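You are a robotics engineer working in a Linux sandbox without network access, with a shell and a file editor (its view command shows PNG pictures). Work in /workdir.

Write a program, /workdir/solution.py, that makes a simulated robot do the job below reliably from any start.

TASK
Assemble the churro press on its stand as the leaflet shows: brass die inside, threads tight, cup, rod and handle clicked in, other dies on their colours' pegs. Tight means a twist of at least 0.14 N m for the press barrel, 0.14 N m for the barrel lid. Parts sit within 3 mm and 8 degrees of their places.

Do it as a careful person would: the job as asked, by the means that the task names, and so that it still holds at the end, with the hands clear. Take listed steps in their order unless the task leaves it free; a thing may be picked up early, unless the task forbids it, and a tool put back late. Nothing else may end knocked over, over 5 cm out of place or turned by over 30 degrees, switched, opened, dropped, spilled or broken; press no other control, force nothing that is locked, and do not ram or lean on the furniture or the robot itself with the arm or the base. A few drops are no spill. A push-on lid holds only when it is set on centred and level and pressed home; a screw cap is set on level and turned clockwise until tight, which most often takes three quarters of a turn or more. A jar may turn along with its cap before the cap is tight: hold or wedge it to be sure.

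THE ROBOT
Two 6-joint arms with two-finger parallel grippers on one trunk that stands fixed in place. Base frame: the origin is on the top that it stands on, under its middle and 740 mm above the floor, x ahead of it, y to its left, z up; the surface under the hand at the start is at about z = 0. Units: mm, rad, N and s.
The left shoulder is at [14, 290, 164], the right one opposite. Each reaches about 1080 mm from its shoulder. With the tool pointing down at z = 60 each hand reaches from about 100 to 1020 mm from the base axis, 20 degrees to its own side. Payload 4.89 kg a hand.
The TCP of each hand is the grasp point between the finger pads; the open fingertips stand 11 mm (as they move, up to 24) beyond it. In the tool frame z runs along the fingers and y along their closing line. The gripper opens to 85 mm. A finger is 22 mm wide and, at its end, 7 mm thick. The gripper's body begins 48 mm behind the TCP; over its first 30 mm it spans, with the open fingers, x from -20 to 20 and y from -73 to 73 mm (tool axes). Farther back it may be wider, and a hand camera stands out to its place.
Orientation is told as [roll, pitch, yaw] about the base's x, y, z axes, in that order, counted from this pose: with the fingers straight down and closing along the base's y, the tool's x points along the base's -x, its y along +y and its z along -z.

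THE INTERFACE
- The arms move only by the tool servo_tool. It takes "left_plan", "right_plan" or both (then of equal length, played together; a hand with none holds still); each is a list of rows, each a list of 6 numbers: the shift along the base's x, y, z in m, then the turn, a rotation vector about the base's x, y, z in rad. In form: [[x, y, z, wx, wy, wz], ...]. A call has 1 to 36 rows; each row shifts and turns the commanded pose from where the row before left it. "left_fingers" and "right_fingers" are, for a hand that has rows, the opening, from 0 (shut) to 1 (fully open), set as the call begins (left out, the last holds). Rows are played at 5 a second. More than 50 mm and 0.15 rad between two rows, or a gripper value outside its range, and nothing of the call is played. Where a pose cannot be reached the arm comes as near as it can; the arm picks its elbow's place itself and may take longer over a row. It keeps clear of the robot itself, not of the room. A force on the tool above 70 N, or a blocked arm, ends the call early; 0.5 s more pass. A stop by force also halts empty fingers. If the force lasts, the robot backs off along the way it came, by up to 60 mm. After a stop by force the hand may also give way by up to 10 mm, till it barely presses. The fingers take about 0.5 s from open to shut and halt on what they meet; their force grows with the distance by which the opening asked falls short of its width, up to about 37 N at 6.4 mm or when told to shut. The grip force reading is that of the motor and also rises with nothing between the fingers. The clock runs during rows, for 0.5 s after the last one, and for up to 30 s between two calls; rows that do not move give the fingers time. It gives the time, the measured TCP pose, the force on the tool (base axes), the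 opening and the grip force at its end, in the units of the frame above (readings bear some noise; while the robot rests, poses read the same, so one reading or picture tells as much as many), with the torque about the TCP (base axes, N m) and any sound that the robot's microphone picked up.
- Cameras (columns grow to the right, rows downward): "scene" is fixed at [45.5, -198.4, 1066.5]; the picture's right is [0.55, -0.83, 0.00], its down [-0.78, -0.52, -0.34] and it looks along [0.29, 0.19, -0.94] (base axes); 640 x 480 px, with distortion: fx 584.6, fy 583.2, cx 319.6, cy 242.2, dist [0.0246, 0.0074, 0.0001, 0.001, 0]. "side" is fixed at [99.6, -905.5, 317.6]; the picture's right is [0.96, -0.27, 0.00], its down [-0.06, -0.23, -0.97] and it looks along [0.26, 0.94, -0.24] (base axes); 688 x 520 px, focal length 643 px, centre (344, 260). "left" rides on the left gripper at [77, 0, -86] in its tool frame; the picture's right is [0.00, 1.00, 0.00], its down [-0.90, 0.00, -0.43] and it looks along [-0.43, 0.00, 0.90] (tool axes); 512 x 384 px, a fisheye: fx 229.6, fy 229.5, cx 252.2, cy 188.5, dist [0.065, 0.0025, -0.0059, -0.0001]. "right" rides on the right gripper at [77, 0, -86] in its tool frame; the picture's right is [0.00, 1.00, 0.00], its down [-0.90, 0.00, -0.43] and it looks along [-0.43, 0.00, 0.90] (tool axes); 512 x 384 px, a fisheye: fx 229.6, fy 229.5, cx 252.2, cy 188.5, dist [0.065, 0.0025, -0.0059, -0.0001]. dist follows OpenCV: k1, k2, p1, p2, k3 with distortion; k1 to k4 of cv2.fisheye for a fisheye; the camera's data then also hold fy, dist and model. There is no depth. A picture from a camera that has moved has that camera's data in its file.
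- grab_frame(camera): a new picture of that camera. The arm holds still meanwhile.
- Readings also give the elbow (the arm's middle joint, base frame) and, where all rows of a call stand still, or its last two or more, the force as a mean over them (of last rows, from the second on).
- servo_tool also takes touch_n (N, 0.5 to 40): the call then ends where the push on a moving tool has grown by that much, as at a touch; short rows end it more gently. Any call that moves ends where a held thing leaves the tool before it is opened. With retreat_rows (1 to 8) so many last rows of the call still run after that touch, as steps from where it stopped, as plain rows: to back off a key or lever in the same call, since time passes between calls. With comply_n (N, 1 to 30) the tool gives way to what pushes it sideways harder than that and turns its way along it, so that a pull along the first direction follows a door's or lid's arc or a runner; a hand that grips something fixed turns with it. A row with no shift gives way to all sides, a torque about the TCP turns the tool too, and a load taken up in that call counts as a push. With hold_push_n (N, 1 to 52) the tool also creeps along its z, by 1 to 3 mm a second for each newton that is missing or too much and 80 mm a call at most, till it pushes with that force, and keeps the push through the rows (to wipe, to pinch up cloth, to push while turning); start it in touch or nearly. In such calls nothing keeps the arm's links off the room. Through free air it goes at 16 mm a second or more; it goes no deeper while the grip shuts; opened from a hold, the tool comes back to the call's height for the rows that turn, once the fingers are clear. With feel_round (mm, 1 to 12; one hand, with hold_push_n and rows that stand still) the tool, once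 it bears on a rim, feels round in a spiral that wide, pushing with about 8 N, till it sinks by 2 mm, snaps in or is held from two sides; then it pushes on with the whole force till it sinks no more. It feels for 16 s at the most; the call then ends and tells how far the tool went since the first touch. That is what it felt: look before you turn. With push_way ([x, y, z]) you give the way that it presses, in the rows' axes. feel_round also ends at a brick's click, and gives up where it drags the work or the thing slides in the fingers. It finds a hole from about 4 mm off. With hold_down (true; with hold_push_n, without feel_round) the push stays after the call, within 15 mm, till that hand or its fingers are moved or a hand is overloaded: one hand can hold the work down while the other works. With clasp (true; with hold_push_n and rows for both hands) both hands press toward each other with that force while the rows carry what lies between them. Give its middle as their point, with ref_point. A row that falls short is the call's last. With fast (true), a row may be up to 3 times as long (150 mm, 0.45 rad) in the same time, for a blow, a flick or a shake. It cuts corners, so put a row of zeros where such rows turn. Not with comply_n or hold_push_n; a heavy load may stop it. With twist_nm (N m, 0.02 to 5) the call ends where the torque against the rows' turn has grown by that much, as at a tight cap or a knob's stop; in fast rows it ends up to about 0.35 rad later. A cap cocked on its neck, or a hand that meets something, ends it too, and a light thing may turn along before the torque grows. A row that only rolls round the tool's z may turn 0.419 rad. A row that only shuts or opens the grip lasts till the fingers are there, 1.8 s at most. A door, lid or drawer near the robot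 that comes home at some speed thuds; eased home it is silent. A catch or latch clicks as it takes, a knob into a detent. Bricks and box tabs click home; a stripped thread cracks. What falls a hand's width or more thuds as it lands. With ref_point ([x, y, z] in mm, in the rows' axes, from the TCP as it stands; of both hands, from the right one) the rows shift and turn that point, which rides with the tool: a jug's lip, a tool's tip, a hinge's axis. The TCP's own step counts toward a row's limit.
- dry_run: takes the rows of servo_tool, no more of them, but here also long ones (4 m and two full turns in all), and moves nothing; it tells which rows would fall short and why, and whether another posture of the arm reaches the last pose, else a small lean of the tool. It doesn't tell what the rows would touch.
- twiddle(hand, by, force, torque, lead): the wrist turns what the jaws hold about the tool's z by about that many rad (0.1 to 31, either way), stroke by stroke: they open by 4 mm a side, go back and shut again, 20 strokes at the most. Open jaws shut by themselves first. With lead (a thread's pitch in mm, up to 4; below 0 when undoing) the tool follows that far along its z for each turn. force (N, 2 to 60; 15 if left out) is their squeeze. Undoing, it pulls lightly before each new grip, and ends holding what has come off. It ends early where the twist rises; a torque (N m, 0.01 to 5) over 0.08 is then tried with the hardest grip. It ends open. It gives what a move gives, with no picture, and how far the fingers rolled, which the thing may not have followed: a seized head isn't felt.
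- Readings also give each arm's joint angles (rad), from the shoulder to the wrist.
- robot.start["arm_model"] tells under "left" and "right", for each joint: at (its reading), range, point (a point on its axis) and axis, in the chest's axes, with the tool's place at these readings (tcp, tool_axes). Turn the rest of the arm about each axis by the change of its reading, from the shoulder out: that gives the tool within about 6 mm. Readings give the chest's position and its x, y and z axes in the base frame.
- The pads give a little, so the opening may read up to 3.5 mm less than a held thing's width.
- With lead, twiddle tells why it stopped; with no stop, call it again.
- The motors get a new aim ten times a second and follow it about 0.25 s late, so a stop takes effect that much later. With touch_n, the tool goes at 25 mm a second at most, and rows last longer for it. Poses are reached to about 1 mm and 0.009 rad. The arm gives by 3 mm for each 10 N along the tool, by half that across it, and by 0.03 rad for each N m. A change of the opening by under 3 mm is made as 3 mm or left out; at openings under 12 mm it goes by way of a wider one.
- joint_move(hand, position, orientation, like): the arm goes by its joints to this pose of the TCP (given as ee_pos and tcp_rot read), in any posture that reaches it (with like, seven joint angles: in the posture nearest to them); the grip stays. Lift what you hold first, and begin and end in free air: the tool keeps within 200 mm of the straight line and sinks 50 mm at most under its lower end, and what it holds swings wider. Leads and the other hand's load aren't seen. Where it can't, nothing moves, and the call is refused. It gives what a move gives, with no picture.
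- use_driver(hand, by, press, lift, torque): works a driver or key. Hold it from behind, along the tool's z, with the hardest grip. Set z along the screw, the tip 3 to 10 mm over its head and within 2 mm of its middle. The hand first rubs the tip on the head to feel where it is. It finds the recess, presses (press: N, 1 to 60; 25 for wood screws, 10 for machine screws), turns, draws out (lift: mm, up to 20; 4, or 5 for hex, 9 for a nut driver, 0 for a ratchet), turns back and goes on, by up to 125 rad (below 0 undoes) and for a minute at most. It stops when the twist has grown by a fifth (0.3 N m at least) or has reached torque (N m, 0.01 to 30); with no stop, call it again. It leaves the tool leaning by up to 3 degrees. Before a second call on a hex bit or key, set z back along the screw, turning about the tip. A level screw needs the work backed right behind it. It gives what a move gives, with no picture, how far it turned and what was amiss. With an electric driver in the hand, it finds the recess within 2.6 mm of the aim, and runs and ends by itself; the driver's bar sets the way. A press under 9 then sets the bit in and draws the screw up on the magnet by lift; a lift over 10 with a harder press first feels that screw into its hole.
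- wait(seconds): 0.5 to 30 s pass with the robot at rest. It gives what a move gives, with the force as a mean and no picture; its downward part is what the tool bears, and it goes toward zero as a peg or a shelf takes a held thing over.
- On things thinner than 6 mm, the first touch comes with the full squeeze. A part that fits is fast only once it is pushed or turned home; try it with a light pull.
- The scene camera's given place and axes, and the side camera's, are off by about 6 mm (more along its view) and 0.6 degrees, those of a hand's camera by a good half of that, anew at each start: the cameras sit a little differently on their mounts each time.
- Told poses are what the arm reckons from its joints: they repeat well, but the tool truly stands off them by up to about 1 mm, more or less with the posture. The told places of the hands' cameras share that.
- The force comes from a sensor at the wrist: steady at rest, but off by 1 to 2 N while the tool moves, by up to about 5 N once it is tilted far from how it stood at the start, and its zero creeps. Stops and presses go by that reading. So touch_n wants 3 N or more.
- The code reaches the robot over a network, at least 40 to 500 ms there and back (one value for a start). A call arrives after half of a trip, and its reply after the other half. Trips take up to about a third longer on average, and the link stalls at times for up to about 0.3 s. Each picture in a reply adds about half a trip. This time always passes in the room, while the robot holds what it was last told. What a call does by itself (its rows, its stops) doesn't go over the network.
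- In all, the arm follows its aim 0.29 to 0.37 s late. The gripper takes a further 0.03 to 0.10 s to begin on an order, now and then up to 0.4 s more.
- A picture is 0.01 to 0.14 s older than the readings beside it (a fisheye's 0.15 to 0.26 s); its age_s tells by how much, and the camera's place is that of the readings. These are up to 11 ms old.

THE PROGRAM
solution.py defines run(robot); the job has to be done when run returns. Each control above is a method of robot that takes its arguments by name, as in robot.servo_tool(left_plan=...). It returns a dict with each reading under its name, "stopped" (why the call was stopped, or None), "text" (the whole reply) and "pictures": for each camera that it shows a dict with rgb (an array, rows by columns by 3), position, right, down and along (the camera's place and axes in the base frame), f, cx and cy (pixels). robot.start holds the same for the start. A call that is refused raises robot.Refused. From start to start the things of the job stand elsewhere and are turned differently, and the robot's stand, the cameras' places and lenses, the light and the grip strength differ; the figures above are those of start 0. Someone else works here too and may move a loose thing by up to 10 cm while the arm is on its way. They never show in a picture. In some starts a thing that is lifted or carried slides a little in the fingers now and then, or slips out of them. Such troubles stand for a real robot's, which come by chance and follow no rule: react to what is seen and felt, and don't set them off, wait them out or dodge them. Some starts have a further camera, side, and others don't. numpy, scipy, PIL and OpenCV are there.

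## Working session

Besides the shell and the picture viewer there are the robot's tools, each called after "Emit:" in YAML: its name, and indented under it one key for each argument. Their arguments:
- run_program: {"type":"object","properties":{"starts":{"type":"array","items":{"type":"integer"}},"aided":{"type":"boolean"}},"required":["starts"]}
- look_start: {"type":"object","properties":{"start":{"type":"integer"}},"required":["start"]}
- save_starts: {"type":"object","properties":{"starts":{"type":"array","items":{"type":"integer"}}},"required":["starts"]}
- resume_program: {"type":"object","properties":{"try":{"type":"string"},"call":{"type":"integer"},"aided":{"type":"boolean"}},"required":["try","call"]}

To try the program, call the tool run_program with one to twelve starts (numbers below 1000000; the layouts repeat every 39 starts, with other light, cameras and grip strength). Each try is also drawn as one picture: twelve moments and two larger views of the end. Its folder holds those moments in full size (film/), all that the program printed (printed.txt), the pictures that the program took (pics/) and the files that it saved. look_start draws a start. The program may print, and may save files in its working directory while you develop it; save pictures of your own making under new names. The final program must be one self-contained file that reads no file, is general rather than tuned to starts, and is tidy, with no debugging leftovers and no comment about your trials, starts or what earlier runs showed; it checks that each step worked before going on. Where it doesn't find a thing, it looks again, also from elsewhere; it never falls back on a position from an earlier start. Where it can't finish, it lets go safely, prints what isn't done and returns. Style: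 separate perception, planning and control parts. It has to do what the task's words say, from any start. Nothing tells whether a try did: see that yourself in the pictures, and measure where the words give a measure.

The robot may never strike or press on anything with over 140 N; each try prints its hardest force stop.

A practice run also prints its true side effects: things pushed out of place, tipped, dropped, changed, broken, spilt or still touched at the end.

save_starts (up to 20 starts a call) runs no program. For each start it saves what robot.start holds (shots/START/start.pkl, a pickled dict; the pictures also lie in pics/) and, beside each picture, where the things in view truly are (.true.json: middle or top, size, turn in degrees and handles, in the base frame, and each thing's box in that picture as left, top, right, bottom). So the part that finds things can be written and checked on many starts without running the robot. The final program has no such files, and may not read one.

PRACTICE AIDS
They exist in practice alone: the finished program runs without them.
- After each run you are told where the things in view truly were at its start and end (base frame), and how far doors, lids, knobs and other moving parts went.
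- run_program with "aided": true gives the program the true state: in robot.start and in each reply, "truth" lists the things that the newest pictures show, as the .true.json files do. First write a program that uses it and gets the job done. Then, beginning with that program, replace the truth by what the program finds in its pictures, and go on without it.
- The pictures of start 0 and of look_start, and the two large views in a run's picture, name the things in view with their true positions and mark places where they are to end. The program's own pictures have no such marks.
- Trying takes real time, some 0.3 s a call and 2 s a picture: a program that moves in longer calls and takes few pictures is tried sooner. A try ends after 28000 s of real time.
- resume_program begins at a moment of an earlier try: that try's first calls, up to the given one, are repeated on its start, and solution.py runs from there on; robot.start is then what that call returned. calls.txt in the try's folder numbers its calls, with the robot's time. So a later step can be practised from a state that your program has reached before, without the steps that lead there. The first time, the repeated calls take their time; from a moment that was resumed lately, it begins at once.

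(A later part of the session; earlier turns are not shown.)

Emit:
run_program:
  starts: [29,30,31,32,33,34,35,36,37,38]
  aided: false

```text
start 29: the program ran to its end; ended at 1093 s after 657 calls; force stops 0; side effects: none; picture: runs/041_start29/film.png
truly, at the start (base frame, mm): marble stand middle [271.0, 12.0, 19.0], turned 141.0 degrees; red churro die middle [233.0, 259.0, 15.0], turned 20.0 degrees; green churro die middle [354.0, 270.0, 15.0], turned -94.0 degrees; blue churro die middle [261.0, 432.0, 15.0], turned -47.0 degrees; black churro die middle [359.0, 350.0, 15.0], turned -94.0 degrees; brass churro die middle [499.0, 207.0, 12.0], turned 90.0 degrees; piston middle [465.0, -325.0, 21.0], turned -90.0 degrees; buffer ring middle [367.0, -189.0, 13.0], turned 32.0 degrees; nozzle cup middle [460.0, 353.0, 23.0], turned -94.0 degrees; press barrel middle [517.0, -222.0, 33.0], turned -69.0 degrees; piston rod middle [470.0, -390.0, 76.0], turned -90.0 degrees; barrel lid middle [406.0, -418.0, 17.0], turned -3.0 degrees; cross handle middle [133.0, -225.0, 11.0], turned -50.0 degrees; churro press leaflet middle [670.0, 20.0, 133.0], turned -90.0 degrees; yellow t-shirt middle [669.0, 423.0, 36.0], its own corners (two of the hem, then the upper outer ends) [[590.0, 415.0, 5.0], [661.0, 427.0, 5.0], [721.0, 326.0, 5.0], [611.0, 497.0, 5.0]], the middle of its top edge [753.0, 404.0, 9.0], 21% lying open; washing basin middle [666.0, 413.0, 30.0], turned -88.0 degrees
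truly, at the end (base frame, mm): marble stand middle [271.0, 12.0, 19.0], turned 141.0 degrees; red churro die middle [305.0, -60.0, 26.0], turned -20.0 degrees; green churro die middle [348.0, -7.0, 26.0], turned -133.0 degrees; blue churro die middle [194.0, 30.0, 26.0], turned 93.0 degrees; black churro die middle [237.0, 83.0, 26.0], turned -108.0 degrees; brass churro die middle [271.0, 12.0, 50.0], turned 65.0 degrees; piston middle [271.0, 12.0, 70.0], turned -30.0 degrees; buffer ring middle [271.0, 12.0, 164.0], turned 57.0 degrees; nozzle cup middle [271.0, 12.0, 34.0], turned -131.0 degrees; press barrel middle [271.0, 12.0, 94.0], turned -30.0 degrees; piston rod middle [271.0, 12.0, 139.0], turned -22.0 degrees; barrel lid middle [271.0, 12.0, 148.0], turned 66.0 degrees; cross handle middle [271.0, 12.0, 207.0], turned -39.0 degrees; churro press board middle [359.0, 340.0, 4.0], turned -94.0 degrees; churro press board middle [375.0, -315.0, 10.0], turned -90.0 degrees; yellow t-shirt middle [669.0, 423.0, 36.0], its own corners (two of the hem, then the upper outer ends) [[590.0, 415.0, 5.0], [661.0, 427.0, 5.0], [721.0, 326.0, 5.0], [611.0, 497.0, 5.0]], the middle of its top edge [753.0, 404.0, 9.0], 21% lying open
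black die: the left arm was stopped: stopped in row 4 (left hand): the held thing left the tool; the commanded pose is now the measured one
The churro press is assembled.

start 30: the program ran to its end; ended at 1089 s after 610 calls; force stops 0; side effects: none; picture: runs/041_start30/film.png
truly, at the start (base frame, mm): marble stand middle [346.0, -56.0, 19.0], turned -177.0 degrees; red churro die middle [253.0, 192.0, 15.0], turned 149.0 degrees; green churro die middle [425.0, 170.0, 12.0], turned 9.0 degrees; blue churro die middle [265.0, 383.0, 15.0], turned -143.0 degrees; black churro die middle [333.0, 304.0, 15.0], turned -104.0 degrees; brass churro die middle [502.0, 240.0, 15.0], turned -113.0 degrees; piston middle [536.0, -385.0, 17.0], turned 175.0 degrees; buffer ring middle [342.0, -388.0, 16.0], turned -153.0 degrees; nozzle cup middle [475.0, 321.0, 23.0], turned -86.0 degrees; press barrel middle [495.0, -283.0, 33.0], turned 134.0 degrees; piston rod middle [470.0, -440.0, 76.0], turned -90.0 degrees; barrel lid middle [318.0, -237.0, 15.0], turned -92.0 degrees; cross handle middle [275.0, -365.0, 19.0], turned -90.0 degrees; churro press leaflet middle [670.0, -30.0, 133.0], turned -90.0 degrees; churro press board middle [375.0, -365.0, 10.0], turned -90.0 degrees
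truly, at the end (base frame, mm): marble stand middle [346.0, -56.0, 19.0], turned -177.0 degrees; red churro die middle [420.0, -86.0, 26.0], turned -177.0 degrees; green churro die middle [416.0, -18.0, 26.0], turned -3.0 degrees; blue churro die middle [276.0, -94.0, 26.0], turned 145.0 degrees; black churro die middle [272.0, -26.0, 26.0], turned -55.0 degrees; brass churro die middle [347.0, -56.0, 50.0], turned -158.0 degrees; buffer ring middle [347.0, -56.0, 164.0], turned -99.0 degrees; nozzle cup middle [346.0, -56.0, 34.0], turned -179.0 degrees; press barrel middle [346.0, -56.0, 94.0], turned 132.0 degrees; piston rod middle [346.0, -56.0, 139.0], turned -27.0 degrees; barrel lid middle [346.0, -56.0, 148.0], turned -73.0 degrees; cross handle middle [346.0, -56.0, 207.0], turned 3.0 degrees; churro press board middle [375.0, -365.0, 10.0], turned -90.0 degrees; churro press board middle [377.0, 295.0, 4.0], turned -86.0 degrees; yellow t-shirt middle [670.0, 369.0, 36.0], its own corners (two of the hem, then the upper outer ends) [[591.0, 365.0, 5.0], [662.0, 373.0, 5.0], [718.0, 270.0, 5.0], [615.0, 446.0, 5.0]], the middle of its top edge [753.0, 346.0, 9.0], 21% lying open; washing basin middle [666.0, 360.0, 30.0], turned -90.0 degrees
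buffer ring: it has moved
The churro press is assembled.

start 31: the program ran to its end; ended at 1256 s after 622 calls; force stops 0; side effects: none; picture: runs/041_start31/film.png
truly, at the start (base frame, mm): marble stand middle [355.0, -30.0, 19.0], turned -57.0 degrees; red churro die middle [210.0, 339.0, 15.0], turned 170.0 degrees; green churro die middle [273.0, 215.0, 15.0], turned -96.0 degrees; blue churro die middle [274.0, 341.0, 15.0], turned 19.0 degrees; black churro die middle [328.0, 275.0, 15.0], turned -91.0 degrees; brass churro die middle [170.0, 174.0, 12.0], turned -36.0 degrees; piston middle [486.0, -450.0, 17.0], turned 84.0 degrees; buffer ring middle [295.0, -401.0, 16.0], turned -64.0 degrees; nozzle cup middle [415.0, 160.0, 23.0], turned -95.0 degrees; press barrel middle [467.0, -303.0, 33.0], turned -8.0 degrees; piston rod middle [418.0, -456.0, 76.0], turned -89.0 degrees; barrel lid middle [328.0, -492.0, 17.0], turned 70.0 degrees; cross handle middle [221.0, -386.0, 19.0], turned -89.0 degrees; churro press leaflet middle [620.0, -30.0, 133.0], turned -90.0 degrees; churro press board middle [321.0, -383.0, 10.0], turned -89.0 degrees; churro press board middle [328.0, 265.0, 4.0], turned -91.0 degrees
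truly, at the end (base frame, mm): marble stand middle [355.0, -31.0, 19.0], turned -57.0 degrees; red churro die middle [344.0, 49.0, 26.0], turned -22.0 degrees; green churro die middle [287.0, 11.0, 26.0], turned -19.0 degrees; blue churro die middle [423.0, -73.0, 26.0], turned -8.0 degrees; black churro die middle [366.0, -109.0, 26.0], turned -132.0 degrees; brass churro die middle [356.0, -31.0, 50.0], turned -31.0 degrees; piston middle [355.0, -30.0, 70.0], turned 140.0 degrees; buffer ring middle [355.0, -30.0, 164.0], turned -1.0 degrees; nozzle cup middle [355.0, -31.0, 34.0], turned -149.0 degrees; press barrel middle [355.0, -31.0, 94.0], turned 2.0 degrees; piston rod middle [355.0, -30.0, 139.0], turned -33.0 degrees; barrel lid middle [355.0, -31.0, 148.0], turned 149.0 degrees; cross handle middle [355.0, -30.0, 207.0], turned -63.0 degrees; yellow t-shirt middle [615.0, 363.0, 36.0], its own corners (two of the hem, then the upper outer ends) [[536.0, 355.0, 5.0], [607.0, 367.0, 5.0], [668.0, 267.0, 5.0], [557.0, 438.0, 5.0]], the middle of its top edge [699.0, 345.0, 9.0], 20% lying open; churro press board middle [321.0, -383.0, 10.0], turned -89.0 degrees; washing basin middle [612.0, 354.0, 30.0], turned -88.0 degrees
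The churro press is assembled.

start 32: the program ran to its end; ended at 1050 s after 604 calls; force stops 0; side effects: none; picture: runs/041_start32/film.png
truly, at the start (base frame, mm): marble stand middle [328.0, -24.0, 19.0], turned -63.0 degrees; red churro die middle [279.0, 262.0, 15.0], turned 132.0 degrees; green churro die middle [418.0, 221.0, 15.0], turned -158.0 degrees; blue churro die middle [276.0, 323.0, 15.0], turned -86.0 degrees; black churro die middle [282.0, 400.0, 15.0], turned -82.0 degrees; brass churro die middle [353.0, 214.0, 15.0], turned 174.0 degrees; piston middle [373.0, -266.0, 21.0], turned -130.0 degrees; buffer ring middle [438.0, -324.0, 16.0], turned -7.0 degrees; nozzle cup middle [474.0, 348.0, 23.0], turned -86.0 degrees; press barrel middle [486.0, -210.0, 35.0], turned 18.0 degrees; piston rod middle [462.0, -384.0, 76.0], turned -95.0 degrees; barrel lid middle [529.0, -342.0, 14.0], turned 172.0 degrees; cross handle middle [331.0, -368.0, 19.0], turned 50.0 degrees; churro press leaflet middle [673.0, 30.0, 133.0], turned -91.0 degrees; churro press board middle [374.0, -301.0, 10.0], turned -95.0 degrees; churro press board middle [376.0, 321.0, 4.0], turned -86.0 degrees
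truly, at the end (base frame, mm): marble stand middle [329.0, -25.0, 19.0], turned -63.0 degrees; red churro die middle [327.0, 54.0, 26.0], turned -6.0 degrees; green churro die middle [266.0, 24.0, 26.0], turned -177.0 degrees; blue churro die middle [392.0, -74.0, 26.0], turned -119.0 degrees; black churro die middle [331.0, -104.0, 26.0], turned -161.0 degrees; brass churro die middle [329.0, -24.0, 50.0], turned 139.0 degrees; piston middle [329.0, -24.0, 70.0], turned -92.0 degrees; buffer ring middle [330.0, -24.0, 164.0], turned 40.0 degrees; nozzle cup middle [329.0, -25.0, 34.0], turned -155.0 degrees; press barrel middle [329.0, -25.0, 94.0], turned -43.0 degrees; piston rod middle [329.0, -24.0, 139.0], turned -33.0 degrees; barrel lid middle [329.0, -25.0, 148.0], turned -146.0 degrees; cross handle middle [329.0, -24.0, 207.0], turned 117.0 degrees; churro press board middle [376.0, 321.0, 4.0], turned -86.0 degrees; yellow t-shirt middle [658.0, 435.0, 36.0], its own corners (two of the hem, then the upper outer ends) [[579.0, 430.0, 5.0], [651.0, 439.0, 5.0], [707.0, 336.0, 5.0], [603.0, 511.0, 5.0]], the middle of its top edge [742.0, 413.0, 9.0], 20% lying open; churro press board middle [374.0, -301.0, 10.0], turned -95.0 degrees
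The churro press is assembled.

start 33: the program ran to its end; ended at 896 s after 509 calls; force stops 0; side effects: none; picture: runs/041_start33/film.png
truly, at the start (base frame, mm): marble stand middle [234.0, 79.0, 19.0], turned -17.0 degrees; red churro die middle [229.0, 501.0, 15.0], turned -25.0 degrees; green churro die middle [317.0, 277.0, 15.0], turned -167.0 degrees; blue churro die middle [228.0, 407.0, 15.0], turned -92.0 degrees; black churro die middle [287.0, 417.0, 15.0], turned -81.0 degrees; brass churro die middle [477.0, 284.0, 13.0], turned 50.0 degrees; piston middle [305.0, -301.0, 21.0], turned 20.0 degrees; buffer ring middle [404.0, -193.0, 16.0], turned 176.0 degrees; nozzle cup middle [428.0, 410.0, 23.0], turned -92.0 degrees; press barrel middle [507.0, -131.0, 27.0], turned 25.0 degrees; piston rod middle [410.0, -352.0, 76.0], turned -95.0 degrees; barrel lid middle [284.0, -141.0, 15.0], turned 145.0 degrees; cross handle middle [238.0, -319.0, 19.0], turned -89.0 degrees; churro press leaflet middle [629.0, 58.0, 133.0], turned -89.0 degrees; churro press board middle [327.0, 393.0, 4.0], turned -92.0 degrees; yellow t-shirt middle [613.0, 499.0, 36.0], its own corners (two of the hem, then the upper outer ends) [[534.0, 491.0, 5.0], [606.0, 503.0, 5.0], [666.0, 402.0, 5.0], [556.0, 573.0, 5.0]], the middle of its top edge [697.0, 480.0, 9.0], 20% lying open
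truly, at the end (base frame, mm): marble stand middle [234.0, 79.0, 19.0], turned -17.0 degrees; red churro die middle [229.0, 501.0, 15.0], turned -25.0 degrees; green churro die middle [317.0, 277.0, 15.0], turned -167.0 degrees; blue churro die middle [228.0, 407.0, 15.0], turned -92.0 degrees; black churro die middle [287.0, 417.0, 15.0], turned -81.0 degrees; brass churro die middle [528.0, 304.0, 7.0], turned 48.0 degrees; piston middle [305.0, -301.0, 21.0], turned 20.0 degrees; buffer ring middle [404.0, -193.0, 16.0], turned 176.0 degrees; nozzle cup middle [234.0, 79.0, 34.0], turned 163.0 degrees; press barrel middle [507.0, -131.0, 27.0], turned 25.0 degrees; piston rod middle [410.0, -352.0, 76.0], turned -95.0 degrees; barrel lid middle [284.0, -141.0, 15.0], turned 145.0 degrees; cross handle middle [238.0, -319.0, 19.0], turned -89.0 degrees; yellow t-shirt middle [613.0, 499.0, 36.0], its own corners (two of the hem, then the upper outer ends) [[534.0, 491.0, 5.0], [606.0, 503.0, 5.0], [666.0, 402.0, 5.0], [556.0, 573.0, 5.0]], the middle of its top edge [697.0, 480.0, 9.0], 20% lying open; churro press board middle [327.0, 393.0, 4.0], turned -92.0 degrees; washing basin middle [610.0, 489.0, 30.0], turned -88.0 degrees
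brass die: the fingers did not close on it
brass die: there is no way to grip it
brass die: there is no way to grip it
brass die: there is no way to grip it
brass die: there is no way to grip it
brass die: there is no way to grip it
brass die: there is no way to grip it
brass die: there is no way to grip it
brass die: there is no way to grip it
brass die: there is no way to grip it
brass die: there is no way to grip it
brass die: there is no way to grip it
Not done: brass die, press barrel, piston, piston rod, barrel lid, buffer ring, cross handle, black die, blue die, green die, red die

start 34: the program ran to its end; ended at 1072 s after 638 calls; force stops 0; side effects: none; picture: runs/041_start34/film.png
truly, at the start (base frame, mm): marble stand middle [271.0, 64.0, 19.0], turned -147.0 degrees; red churro die middle [267.0, 238.0, 15.0], turned 15.0 degrees; green churro die middle [361.0, 225.0, 15.0], turned 91.0 degrees; blue churro die middle [273.0, 345.0, 15.0], turned -89.0 degrees; black churro die middle [282.0, 408.0, 15.0], turned -134.0 degrees; brass churro die middle [451.0, 216.0, 14.0], turned 97.0 degrees; piston middle [345.0, -198.0, 21.0], turned -8.0 degrees; buffer ring middle [523.0, -442.0, 8.0], turned -77.0 degrees; nozzle cup middle [473.0, 359.0, 23.0], turned -89.0 degrees; press barrel middle [452.0, -296.0, 35.0], turned -41.0 degrees; piston rod middle [474.0, -376.0, 76.0], turned -89.0 degrees; barrel lid middle [385.0, -424.0, 16.0], turned -90.0 degrees; cross handle middle [215.0, -203.0, 16.0], turned -129.0 degrees; churro press leaflet middle [667.0, -71.0, 133.0], turned -91.0 degrees; churro press board middle [377.0, -303.0, 10.0], turned -89.0 degrees; churro press board middle [373.0, 337.0, 4.0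], turned -89.0 degrees
truly, at the end (base frame, mm): marble stand middle [271.0, 64.0, 19.0], turned -147.0 degrees; red churro die middle [350.0, 74.0, 26.0], turned 19.0 degrees; green churro die middle [314.0, 131.0, 26.0], turned -102.0 degrees; blue churro die middle [229.0, -3.0, 26.0], turned -146.0 degrees; black churro die middle [193.0, 53.0, 26.0], turned 34.0 degrees; brass churro die middle [271.0, 65.0, 50.0], turned 83.0 degrees; piston middle [271.0, 63.0, 70.0], turned 26.0 degrees; buffer ring middle [271.0, 64.0, 164.0], turned 23.0 degrees; nozzle cup middle [271.0, 64.0, 34.0], turned -148.0 degrees; press barrel middle [271.0, 64.0, 94.0], turned -137.0 degrees; piston rod middle [271.0, 63.0, 139.0], turned -27.0 degrees; barrel lid middle [271.0, 64.0, 148.0], turned -12.0 degrees; cross handle middle [271.0, 63.0, 207.0], turned 33.0 degrees; churro press board middle [373.0, 337.0, 4.0], turned -89.0 degrees; yellow t-shirt middle [665.0, 449.0, 36.0], its own corners (two of the hem, then the upper outer ends) [[586.0, 447.0, 5.0], [658.0, 453.0, 5.0], [711.0, 348.0, 5.0], [613.0, 527.0, 5.0]], the middle of its top edge [748.0, 423.0, 9.0], 20% lying open; churro press board middle [377.0, -303.0, 10.0], turned -89.0 degrees
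The churro press is assembled.

start 35: the program ran to its end; ended at 1471 s after 801 calls; force stops 0; side effects: none; picture: runs/041_start35/film.png
truly, at the start (base frame, mm): marble stand middle [329.0, -16.0, 19.0], turned 46.0 degrees; red churro die middle [59.0, 233.0, 7.0], turned -106.0 degrees; green churro die middle [295.0, 285.0, 15.0], turned -117.0 degrees; blue churro die middle [233.0, 398.0, 15.0], turned 10.0 degrees; black churro die middle [318.0, 351.0, 15.0], turned -88.0 degrees; brass churro die middle [387.0, 277.0, 15.0], turned 94.0 degrees; piston middle [459.0, -317.0, 21.0], turned 6.0 degrees; buffer ring middle [314.0, -324.0, 16.0], turned 94.0 degrees; nozzle cup middle [418.0, 364.0, 23.0], turned -88.0 degrees; press barrel middle [490.0, -199.0, 27.0], turned 27.0 degrees; piston rod middle [420.0, -390.0, 76.0], turned -90.0 degrees; barrel lid middle [275.0, -430.0, 17.0], turned -55.0 degrees; cross handle middle [111.0, -205.0, 11.0], turned 30.0 degrees; churro press leaflet middle [626.0, -13.0, 133.0], turned -92.0 degrees; churro press board middle [325.0, -315.0, 10.0], turned -90.0 degrees; yellow t-shirt middle [623.0, 437.0, 36.0], its own corners (two of the hem, then the upper outer ends) [[544.0, 433.0, 5.0], [615.0, 442.0, 5.0], [671.0, 339.0, 5.0], [568.0, 514.0, 5.0]], the middle of its top edge [706.0, 415.0, 9.0], 20% lying open
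truly, at the end (base frame, mm): marble stand middle [329.0, -16.0, 19.0], turned 46.0 degrees; red churro die middle [255.0, -44.0, 26.0], turned -135.0 degrees; green churro die middle [303.0, -91.0, 26.0], turned 78.0 degrees; blue churro die middle [355.0, 59.0, 26.0], turned 145.0 degrees; black churro die middle [403.0, 11.0, 26.0], turned 17.0 degrees; brass churro die middle [329.0, -17.0, 50.0], turned 48.0 degrees; piston middle [329.0, -17.0, 70.0], turned 44.0 degrees; buffer ring middle [329.0, -17.0, 164.0], turned -52.0 degrees; nozzle cup middle [329.0, -16.0, 34.0], turned -136.0 degrees; press barrel middle [329.0, -16.0, 94.0], turned 73.0 degrees; piston rod middle [329.0, -17.0, 139.0], turned -54.0 degrees; barrel lid middle [329.0, -16.0, 148.0], turned 21.0 degrees; cross handle middle [329.0, -17.0, 207.0], turned 45.0 degrees; yellow t-shirt middle [623.0, 437.0, 36.0], its own corners (two of the hem, then the upper outer ends) [[544.0, 433.0, 5.0], [615.0, 442.0, 5.0], [671.0, 339.0, 5.0], [568.0, 514.0, 5.0]], the middle of its top edge [706.0, 415.0, 9.0], 20% lying open; washing basin middle [619.0, 428.0, 30.0], turned -90.0 degrees; churro press board middle [319.0, 341.0, 4.0], turned -88.0 degrees
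nozzle cup: the left arm was stopped: stopped in row 7 (left hand): the held thing left the tool; the commanded pose is now the measured one
piston: the right arm was stopped: stopped in row 7 (right hand): the held thing left the tool; the commanded pose is now the measured one
piston: the right arm was stopped: stopped in row 5 (right hand): the held thing left the tool; the commanded pose is now the measured one
piston rod: the right arm was stopped: stopped in row 4 (right hand): the held thing left the tool; the commanded pose is now the measured one
The churro press is assembled.

start 36: the program ran to its end; ended at 1063 s after 614 calls; force stops 0; side effects: none; picture: runs/041_start36/film.png
truly, at the start (base frame, mm): marble stand middle [276.0, -88.0, 19.0], turned -16.0 degrees; red churro die middle [171.0, 199.0, 13.0], turned 98.0 degrees; green churro die middle [260.0, 163.0, 14.0], turned 70.0 degrees; blue churro die middle [213.0, 382.0, 15.0], turned 117.0 degrees; black churro die middle [264.0, 312.0, 15.0], turned -167.0 degrees; brass churro die middle [339.0, 186.0, 15.0], turned -41.0 degrees; piston middle [288.0, -488.0, 20.0], turned 151.0 degrees; buffer ring middle [481.0, -389.0, 12.0], turned -2.0 degrees; nozzle cup middle [425.0, 305.0, 23.0], turned -90.0 degrees; press barrel middle [312.0, -386.0, 35.0], turned 41.0 degrees; piston rod middle [420.0, -440.0, 76.0], turned -90.0 degrees; barrel lid middle [291.0, -238.0, 15.0], turned 130.0 degrees; cross handle middle [225.0, -365.0, 19.0], turned -90.0 degrees; churro press leaflet middle [619.0, -11.0, 133.0], turned -86.0 degrees
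truly, at the end (base frame, mm): marble stand middle [276.0, -88.0, 19.0], turned -16.0 degrees; red churro die middle [216.0, -35.0, 26.0], turned 165.0 degrees; green churro die middle [197.0, -101.0, 26.0], turned 175.0 degrees; blue churro die middle [354.0, -75.0, 26.0], turned -154.0 degrees; black churro die middle [335.0, -141.0, 26.0], turned 147.0 degrees; brass churro die middle [276.0, -88.0, 50.0], turned -73.0 degrees; piston middle [276.0, -88.0, 70.0], turned -104.0 degrees; buffer ring middle [276.0, -88.0, 164.0], turned 58.0 degrees; nozzle cup middle [276.0, -88.0, 34.0], turned -107.0 degrees; press barrel middle [276.0, -88.0, 94.0], turned -76.0 degrees; piston rod middle [276.0, -88.0, 139.0], turned -31.0 degrees; barrel lid middle [276.0, -88.0, 148.0], turned 144.0 degrees; cross handle middle [276.0, -88.0, 207.0], turned 164.0 degrees; yellow t-shirt middle [608.0, 385.0, 36.0], its own corners (two of the hem, then the upper outer ends) [[529.0, 380.0, 5.0], [601.0, 389.0, 5.0], [657.0, 286.0, 5.0], [553.0, 461.0, 5.0]], the middle of its top edge [692.0, 363.0, 9.0], 20% lying open; churro press board middle [325.0, -365.0, 10.0], turned -90.0 degrees; washing basin middle [605.0, 375.0, 30.0], turned -90.0 degrees
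The churro press is assembled.

start 37: the program ran to its end; ended at 1184 s after 696 calls; force stops 0; side effects: none; picture: runs/041_start37/film.png
truly, at the start (base frame, mm): marble stand middle [340.0, -60.0, 19.0], turned -54.0 degrees; red churro die middle [268.0, 256.0, 15.0], turned -87.0 degrees; green churro die middle [346.0, 242.0, 15.0], turned -121.0 degrees; blue churro die middle [265.0, 336.0, 15.0], turned -87.0 degrees; black churro die middle [365.0, 341.0, 15.0], turned -87.0 degrees; brass churro die middle [496.0, 287.0, 15.0], turned 11.0 degrees; piston middle [530.0, -382.0, 21.0], turned 105.0 degrees; buffer ring middle [403.0, -439.0, 16.0], turned -94.0 degrees; nozzle cup middle [464.0, 355.0, 23.0], turned -87.0 degrees; press barrel middle [514.0, -199.0, 31.0], turned 106.0 degrees; piston rod middle [492.0, -429.0, 76.0], turned -95.0 degrees; barrel lid middle [390.0, -274.0, 17.0], turned -129.0 degrees; cross handle middle [303.0, -338.0, 19.0], turned -95.0 degrees; churro press leaflet middle [677.0, 41.0, 133.0], turned -92.0 degrees; churro press board middle [403.0, -347.0, 10.0], turned -95.0 degrees; churro press board middle [365.0, 331.0, 4.0], turned -87.0 degrees
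truly, at the end (base frame, mm): marble stand middle [340.0, -60.0, 19.0], turned -54.0 degrees; red churro die middle [325.0, 18.0, 26.0], turned -127.0 degrees; green churro die middle [270.0, -23.0, 26.0], turned -85.0 degrees; blue churro die middle [409.0, -97.0, 26.0], turned -125.0 degrees; black churro die middle [354.0, -137.0, 26.0], turned -142.0 degrees; brass churro die middle [339.0, -60.0, 50.0], turned -24.0 degrees; piston middle [340.0, -60.0, 70.0], turned 161.0 degrees; buffer ring middle [340.0, -60.0, 164.0], turned -11.0 degrees; nozzle cup middle [339.0, -60.0, 34.0], turned -145.0 degrees; press barrel middle [339.0, -60.0, 94.0], turned -174.0 degrees; piston rod middle [340.0, -60.0, 139.0], turned -41.0 degrees; barrel lid middle [339.0, -60.0, 148.0], turned -95.0 degrees; cross handle middle [340.0, -60.0, 207.0], turned -54.0 degrees; churro press board middle [403.0, -347.0, 10.0], turned -95.0 degrees; churro press board middle [365.0, 331.0, 4.0], turned -87.0 degrees; yellow t-shirt middle [667.0, 458.0, 36.0], its own corners (two of the hem, then the upper outer ends) [[588.0, 451.0, 5.0], [660.0, 462.0, 5.0], [718.0, 360.0, 5.0], [610.0, 533.0, 5.0]], the middle of its top edge [751.0, 438.0, 9.0], 20% lying open
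cross handle: the right arm was stopped: stopped in row 7 (right hand): the held thing left the tool; the commanded pose is now the measured one
red die: the left arm was stopped: stopped in row 10 (left hand): the held thing left the tool; the commanded pose is now the measured one
The churro press is assembled.

start 38: the program ran to its end; ended at 1029 s after 625 calls; force stops 0; side effects: none; picture: runs/041_start38/film.png
truly, at the start (base frame, mm): marble stand middle [296.0, 7.0, 19.0], turned -144.0 degrees; red churro die middle [308.0, 263.0, 15.0], turned -70.0 degrees; green churro die middle [337.0, 203.0, 14.0], turned 120.0 degrees; blue churro die middle [316.0, 399.0, 15.0], turned -98.0 degrees; black churro die middle [370.0, 338.0, 15.0], turned -85.0 degrees; brass churro die middle [436.0, 273.0, 15.0], turned 171.0 degrees; piston middle [422.0, -422.0, 21.0], turned 6.0 degrees; buffer ring middle [384.0, -338.0, 16.0], turned 8.0 degrees; nozzle cup middle [469.0, 356.0, 23.0], turned -85.0 degrees; press barrel middle [511.0, -300.0, 35.0], turned 67.0 degrees; piston rod middle [487.0, -420.0, 76.0], turned -93.0 degrees; barrel lid middle [348.0, -213.0, 15.0], turned 41.0 degrees; cross handle middle [300.0, -372.0, 19.0], turned 143.0 degrees; churro press leaflet middle [669.0, 24.0, 133.0], turned -93.0 degrees; churro press board middle [395.0, -341.0, 10.0], turned -93.0 degrees; churro press board middle [371.0, 328.0, 4.0], turned -85.0 degrees
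truly, at the end (base frame, mm): marble stand middle [296.0, 6.0, 19.0], turned -144.0 degrees; red churro die middle [374.0, 20.0, 26.0], turned 85.0 degrees; green churro die middle [334.0, 76.0, 26.0], turned 109.0 degrees; blue churro die middle [257.0, -63.0, 26.0], turned -167.0 degrees; black churro die middle [218.0, -8.0, 26.0], turned 176.0 degrees; brass churro die middle [296.0, 7.0, 50.0], turned 129.0 degrees; piston middle [297.0, 6.0, 70.0], turned 71.0 degrees; buffer ring middle [296.0, 6.0, 164.0], turned 58.0 degrees; nozzle cup middle [296.0, 6.0, 34.0], turned -146.0 degrees; press barrel middle [296.0, 6.0, 94.0], turned -93.0 degrees; piston rod middle [297.0, 6.0, 139.0], turned -26.0 degrees; barrel lid middle [296.0, 6.0, 148.0], turned 62.0 degrees; cross handle middle [297.0, 6.0, 207.0], turned -144.0 degrees; churro press board middle [395.0, -341.0, 10.0], turned -93.0 degrees; churro press board middle [371.0, 328.0, 4.0], turned -85.0 degrees; yellow t-shirt middle [668.0, 461.0, 36.0], its own corners (two of the hem, then the upper outer ends) [[589.0, 458.0, 5.0], [661.0, 466.0, 5.0], [715.0, 362.0, 5.0], [615.0, 539.0, 5.0]], the middle of its top edge [751.0, 437.0, 9.0], 21% lying open
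The churro press is assembled.
```

```bash
cd /workdir; md5sum solution.py; ls runs/041_start33 runs/041_start33/film; ls runs/041_start33/pics | wc -l; cat runs/041_start33/printed.txt; head -c 1500 runs/041_start31/calls.txt; ls tools
```

```text
5125a5a11cf70925e292656650d95cd3  solution.py
runs/041_start33:
calls.txt
film
film.png
pics
printed.txt
solution.py

runs/041_start33/film:
00_0s.png
01_26s.png
02_74s.png
03_120s.png
04_152s.png
05_190s.png
06_256s.png
07_333s.png
08_424s.png
09_552s.png
10_723s.png
11_896s.png
266
brass die: the fingers did not close on it
brass die: there is no way to grip it
brass die: there is no way to grip it
brass die: there is no way to grip it
brass die: there is no way to grip it
brass die: there is no way to grip it
brass die: there is no way to grip it
brass die: there is no way to grip it
brass die: there is no way to grip it
brass die: there is no way to grip it
brass die: there is no way to grip it
brass die: there is no way to grip it
Not done: brass die, press barrel, piston, piston rod, barrel lid, buffer ring, cross handle, black die, blue die, green die, red die
1 1.4 s servo_tool
2 3.1 s servo_tool
3 3.5 s dry_run
4 8.8 s servo_tool
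5 9.3 s dry_run
6 11.3 s servo_tool
7 11.8 s dry_run
8 12.2 s grab_frame
9 12.8 s dry_run
10 16.5 s servo_tool
11 16.9 s grab_frame
12 17.5 s dry_run
13 20.3 s servo_tool
14 20.7 s grab_frame
15 21.3 s dry_run
16 24.1 s servo_tool
17 24.4 s grab_frame
18 25.1 s dry_run
19 27.4 s servo_tool
20 27.8 s dry_run
21 28.1 s grab_frame
22 28.7 s dry_run
23 32.5 s servo_tool
24 32.9 s grab_frame
25 33.5 s dry_run
26 36.3 s servo_tool
27 36.7 s grab_frame
28 37.4 s dry_run
29 40.2 s servo_tool
30 40.6 s grab_frame
31 69.7 s dry_run
32 73.9 s servo_tool
33 74.3 s grab_frame
34 74.8 s dry_run
35 78.7 s servo_tool
36 79.0 s grab_frame
37 79.6 s dry_run
38 81.6 s servo_tool
39 82.0 s grab_frame
40 82.6 s dry_run
41 86.4 s servo_tool
42 86.8 s grab_frame
43 88.2 s dry_run
44 92.8 s servo_tool
45 93.3 s dry_run
46 99.0 s servo_tool
47 99.4 s grab_frame
48 100.0 s dry_run
49 103.8 s servo_tool
50 104.1 s grab_frame
51 104.7 s dry_run
52 106.7 s servo_tool
53 107.1 s grab_frame
54 107.8 s dry_run
55 111.5 s servo_tool
56 112.0 s grab_frame
57 137.5 s dry_run
58 139.6 s servo_tool
59 141.5 s servo_tool
60 141.9 s grab_frame
61 142.5 s dry_run
62 147.1 s servo_tool
63 147.6 s grab_frame
64 153.2 s servo_tool
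65 153.6 s dry_run
66 155.4 s servo_tool
67 155.8 s grab_frame
68 157.7 s servo_tool
69 159.1 s servo_tool
70 160.5 s servo_tool
71 163.8 s servo_tool
72 165.6 s servo_tool
73 168.0 s servo_tool
74 168.3 s grab_frame
75base0.py
cam.py
drops.py
fake.py
final.py
lib.py
mont.py
sub.py
t1.py
t10.py
t11.py
t12.py
t13.py
t14.py
t15.py
t16.py
t17.py
t2.py
t20.py
t21.py
t22.py
t23.py
t24.py
t25.py
t26.py
t27.py
t28.py
t29.py
t3.py
t30.py
t31.py
t32.py
t33.py
t34.py
t35.py
t36.py
t37.py
t38.py
t4.py
t40.py
t5.py
t6.py
t7.py
t8.py
t9.py
t_close.py
t_survey.py
tr.sh
truth.py
unused.py
x_ctl.py
x_dev.py
x_drop.py
x_drop2.py
x_run.py
xb.sh
```

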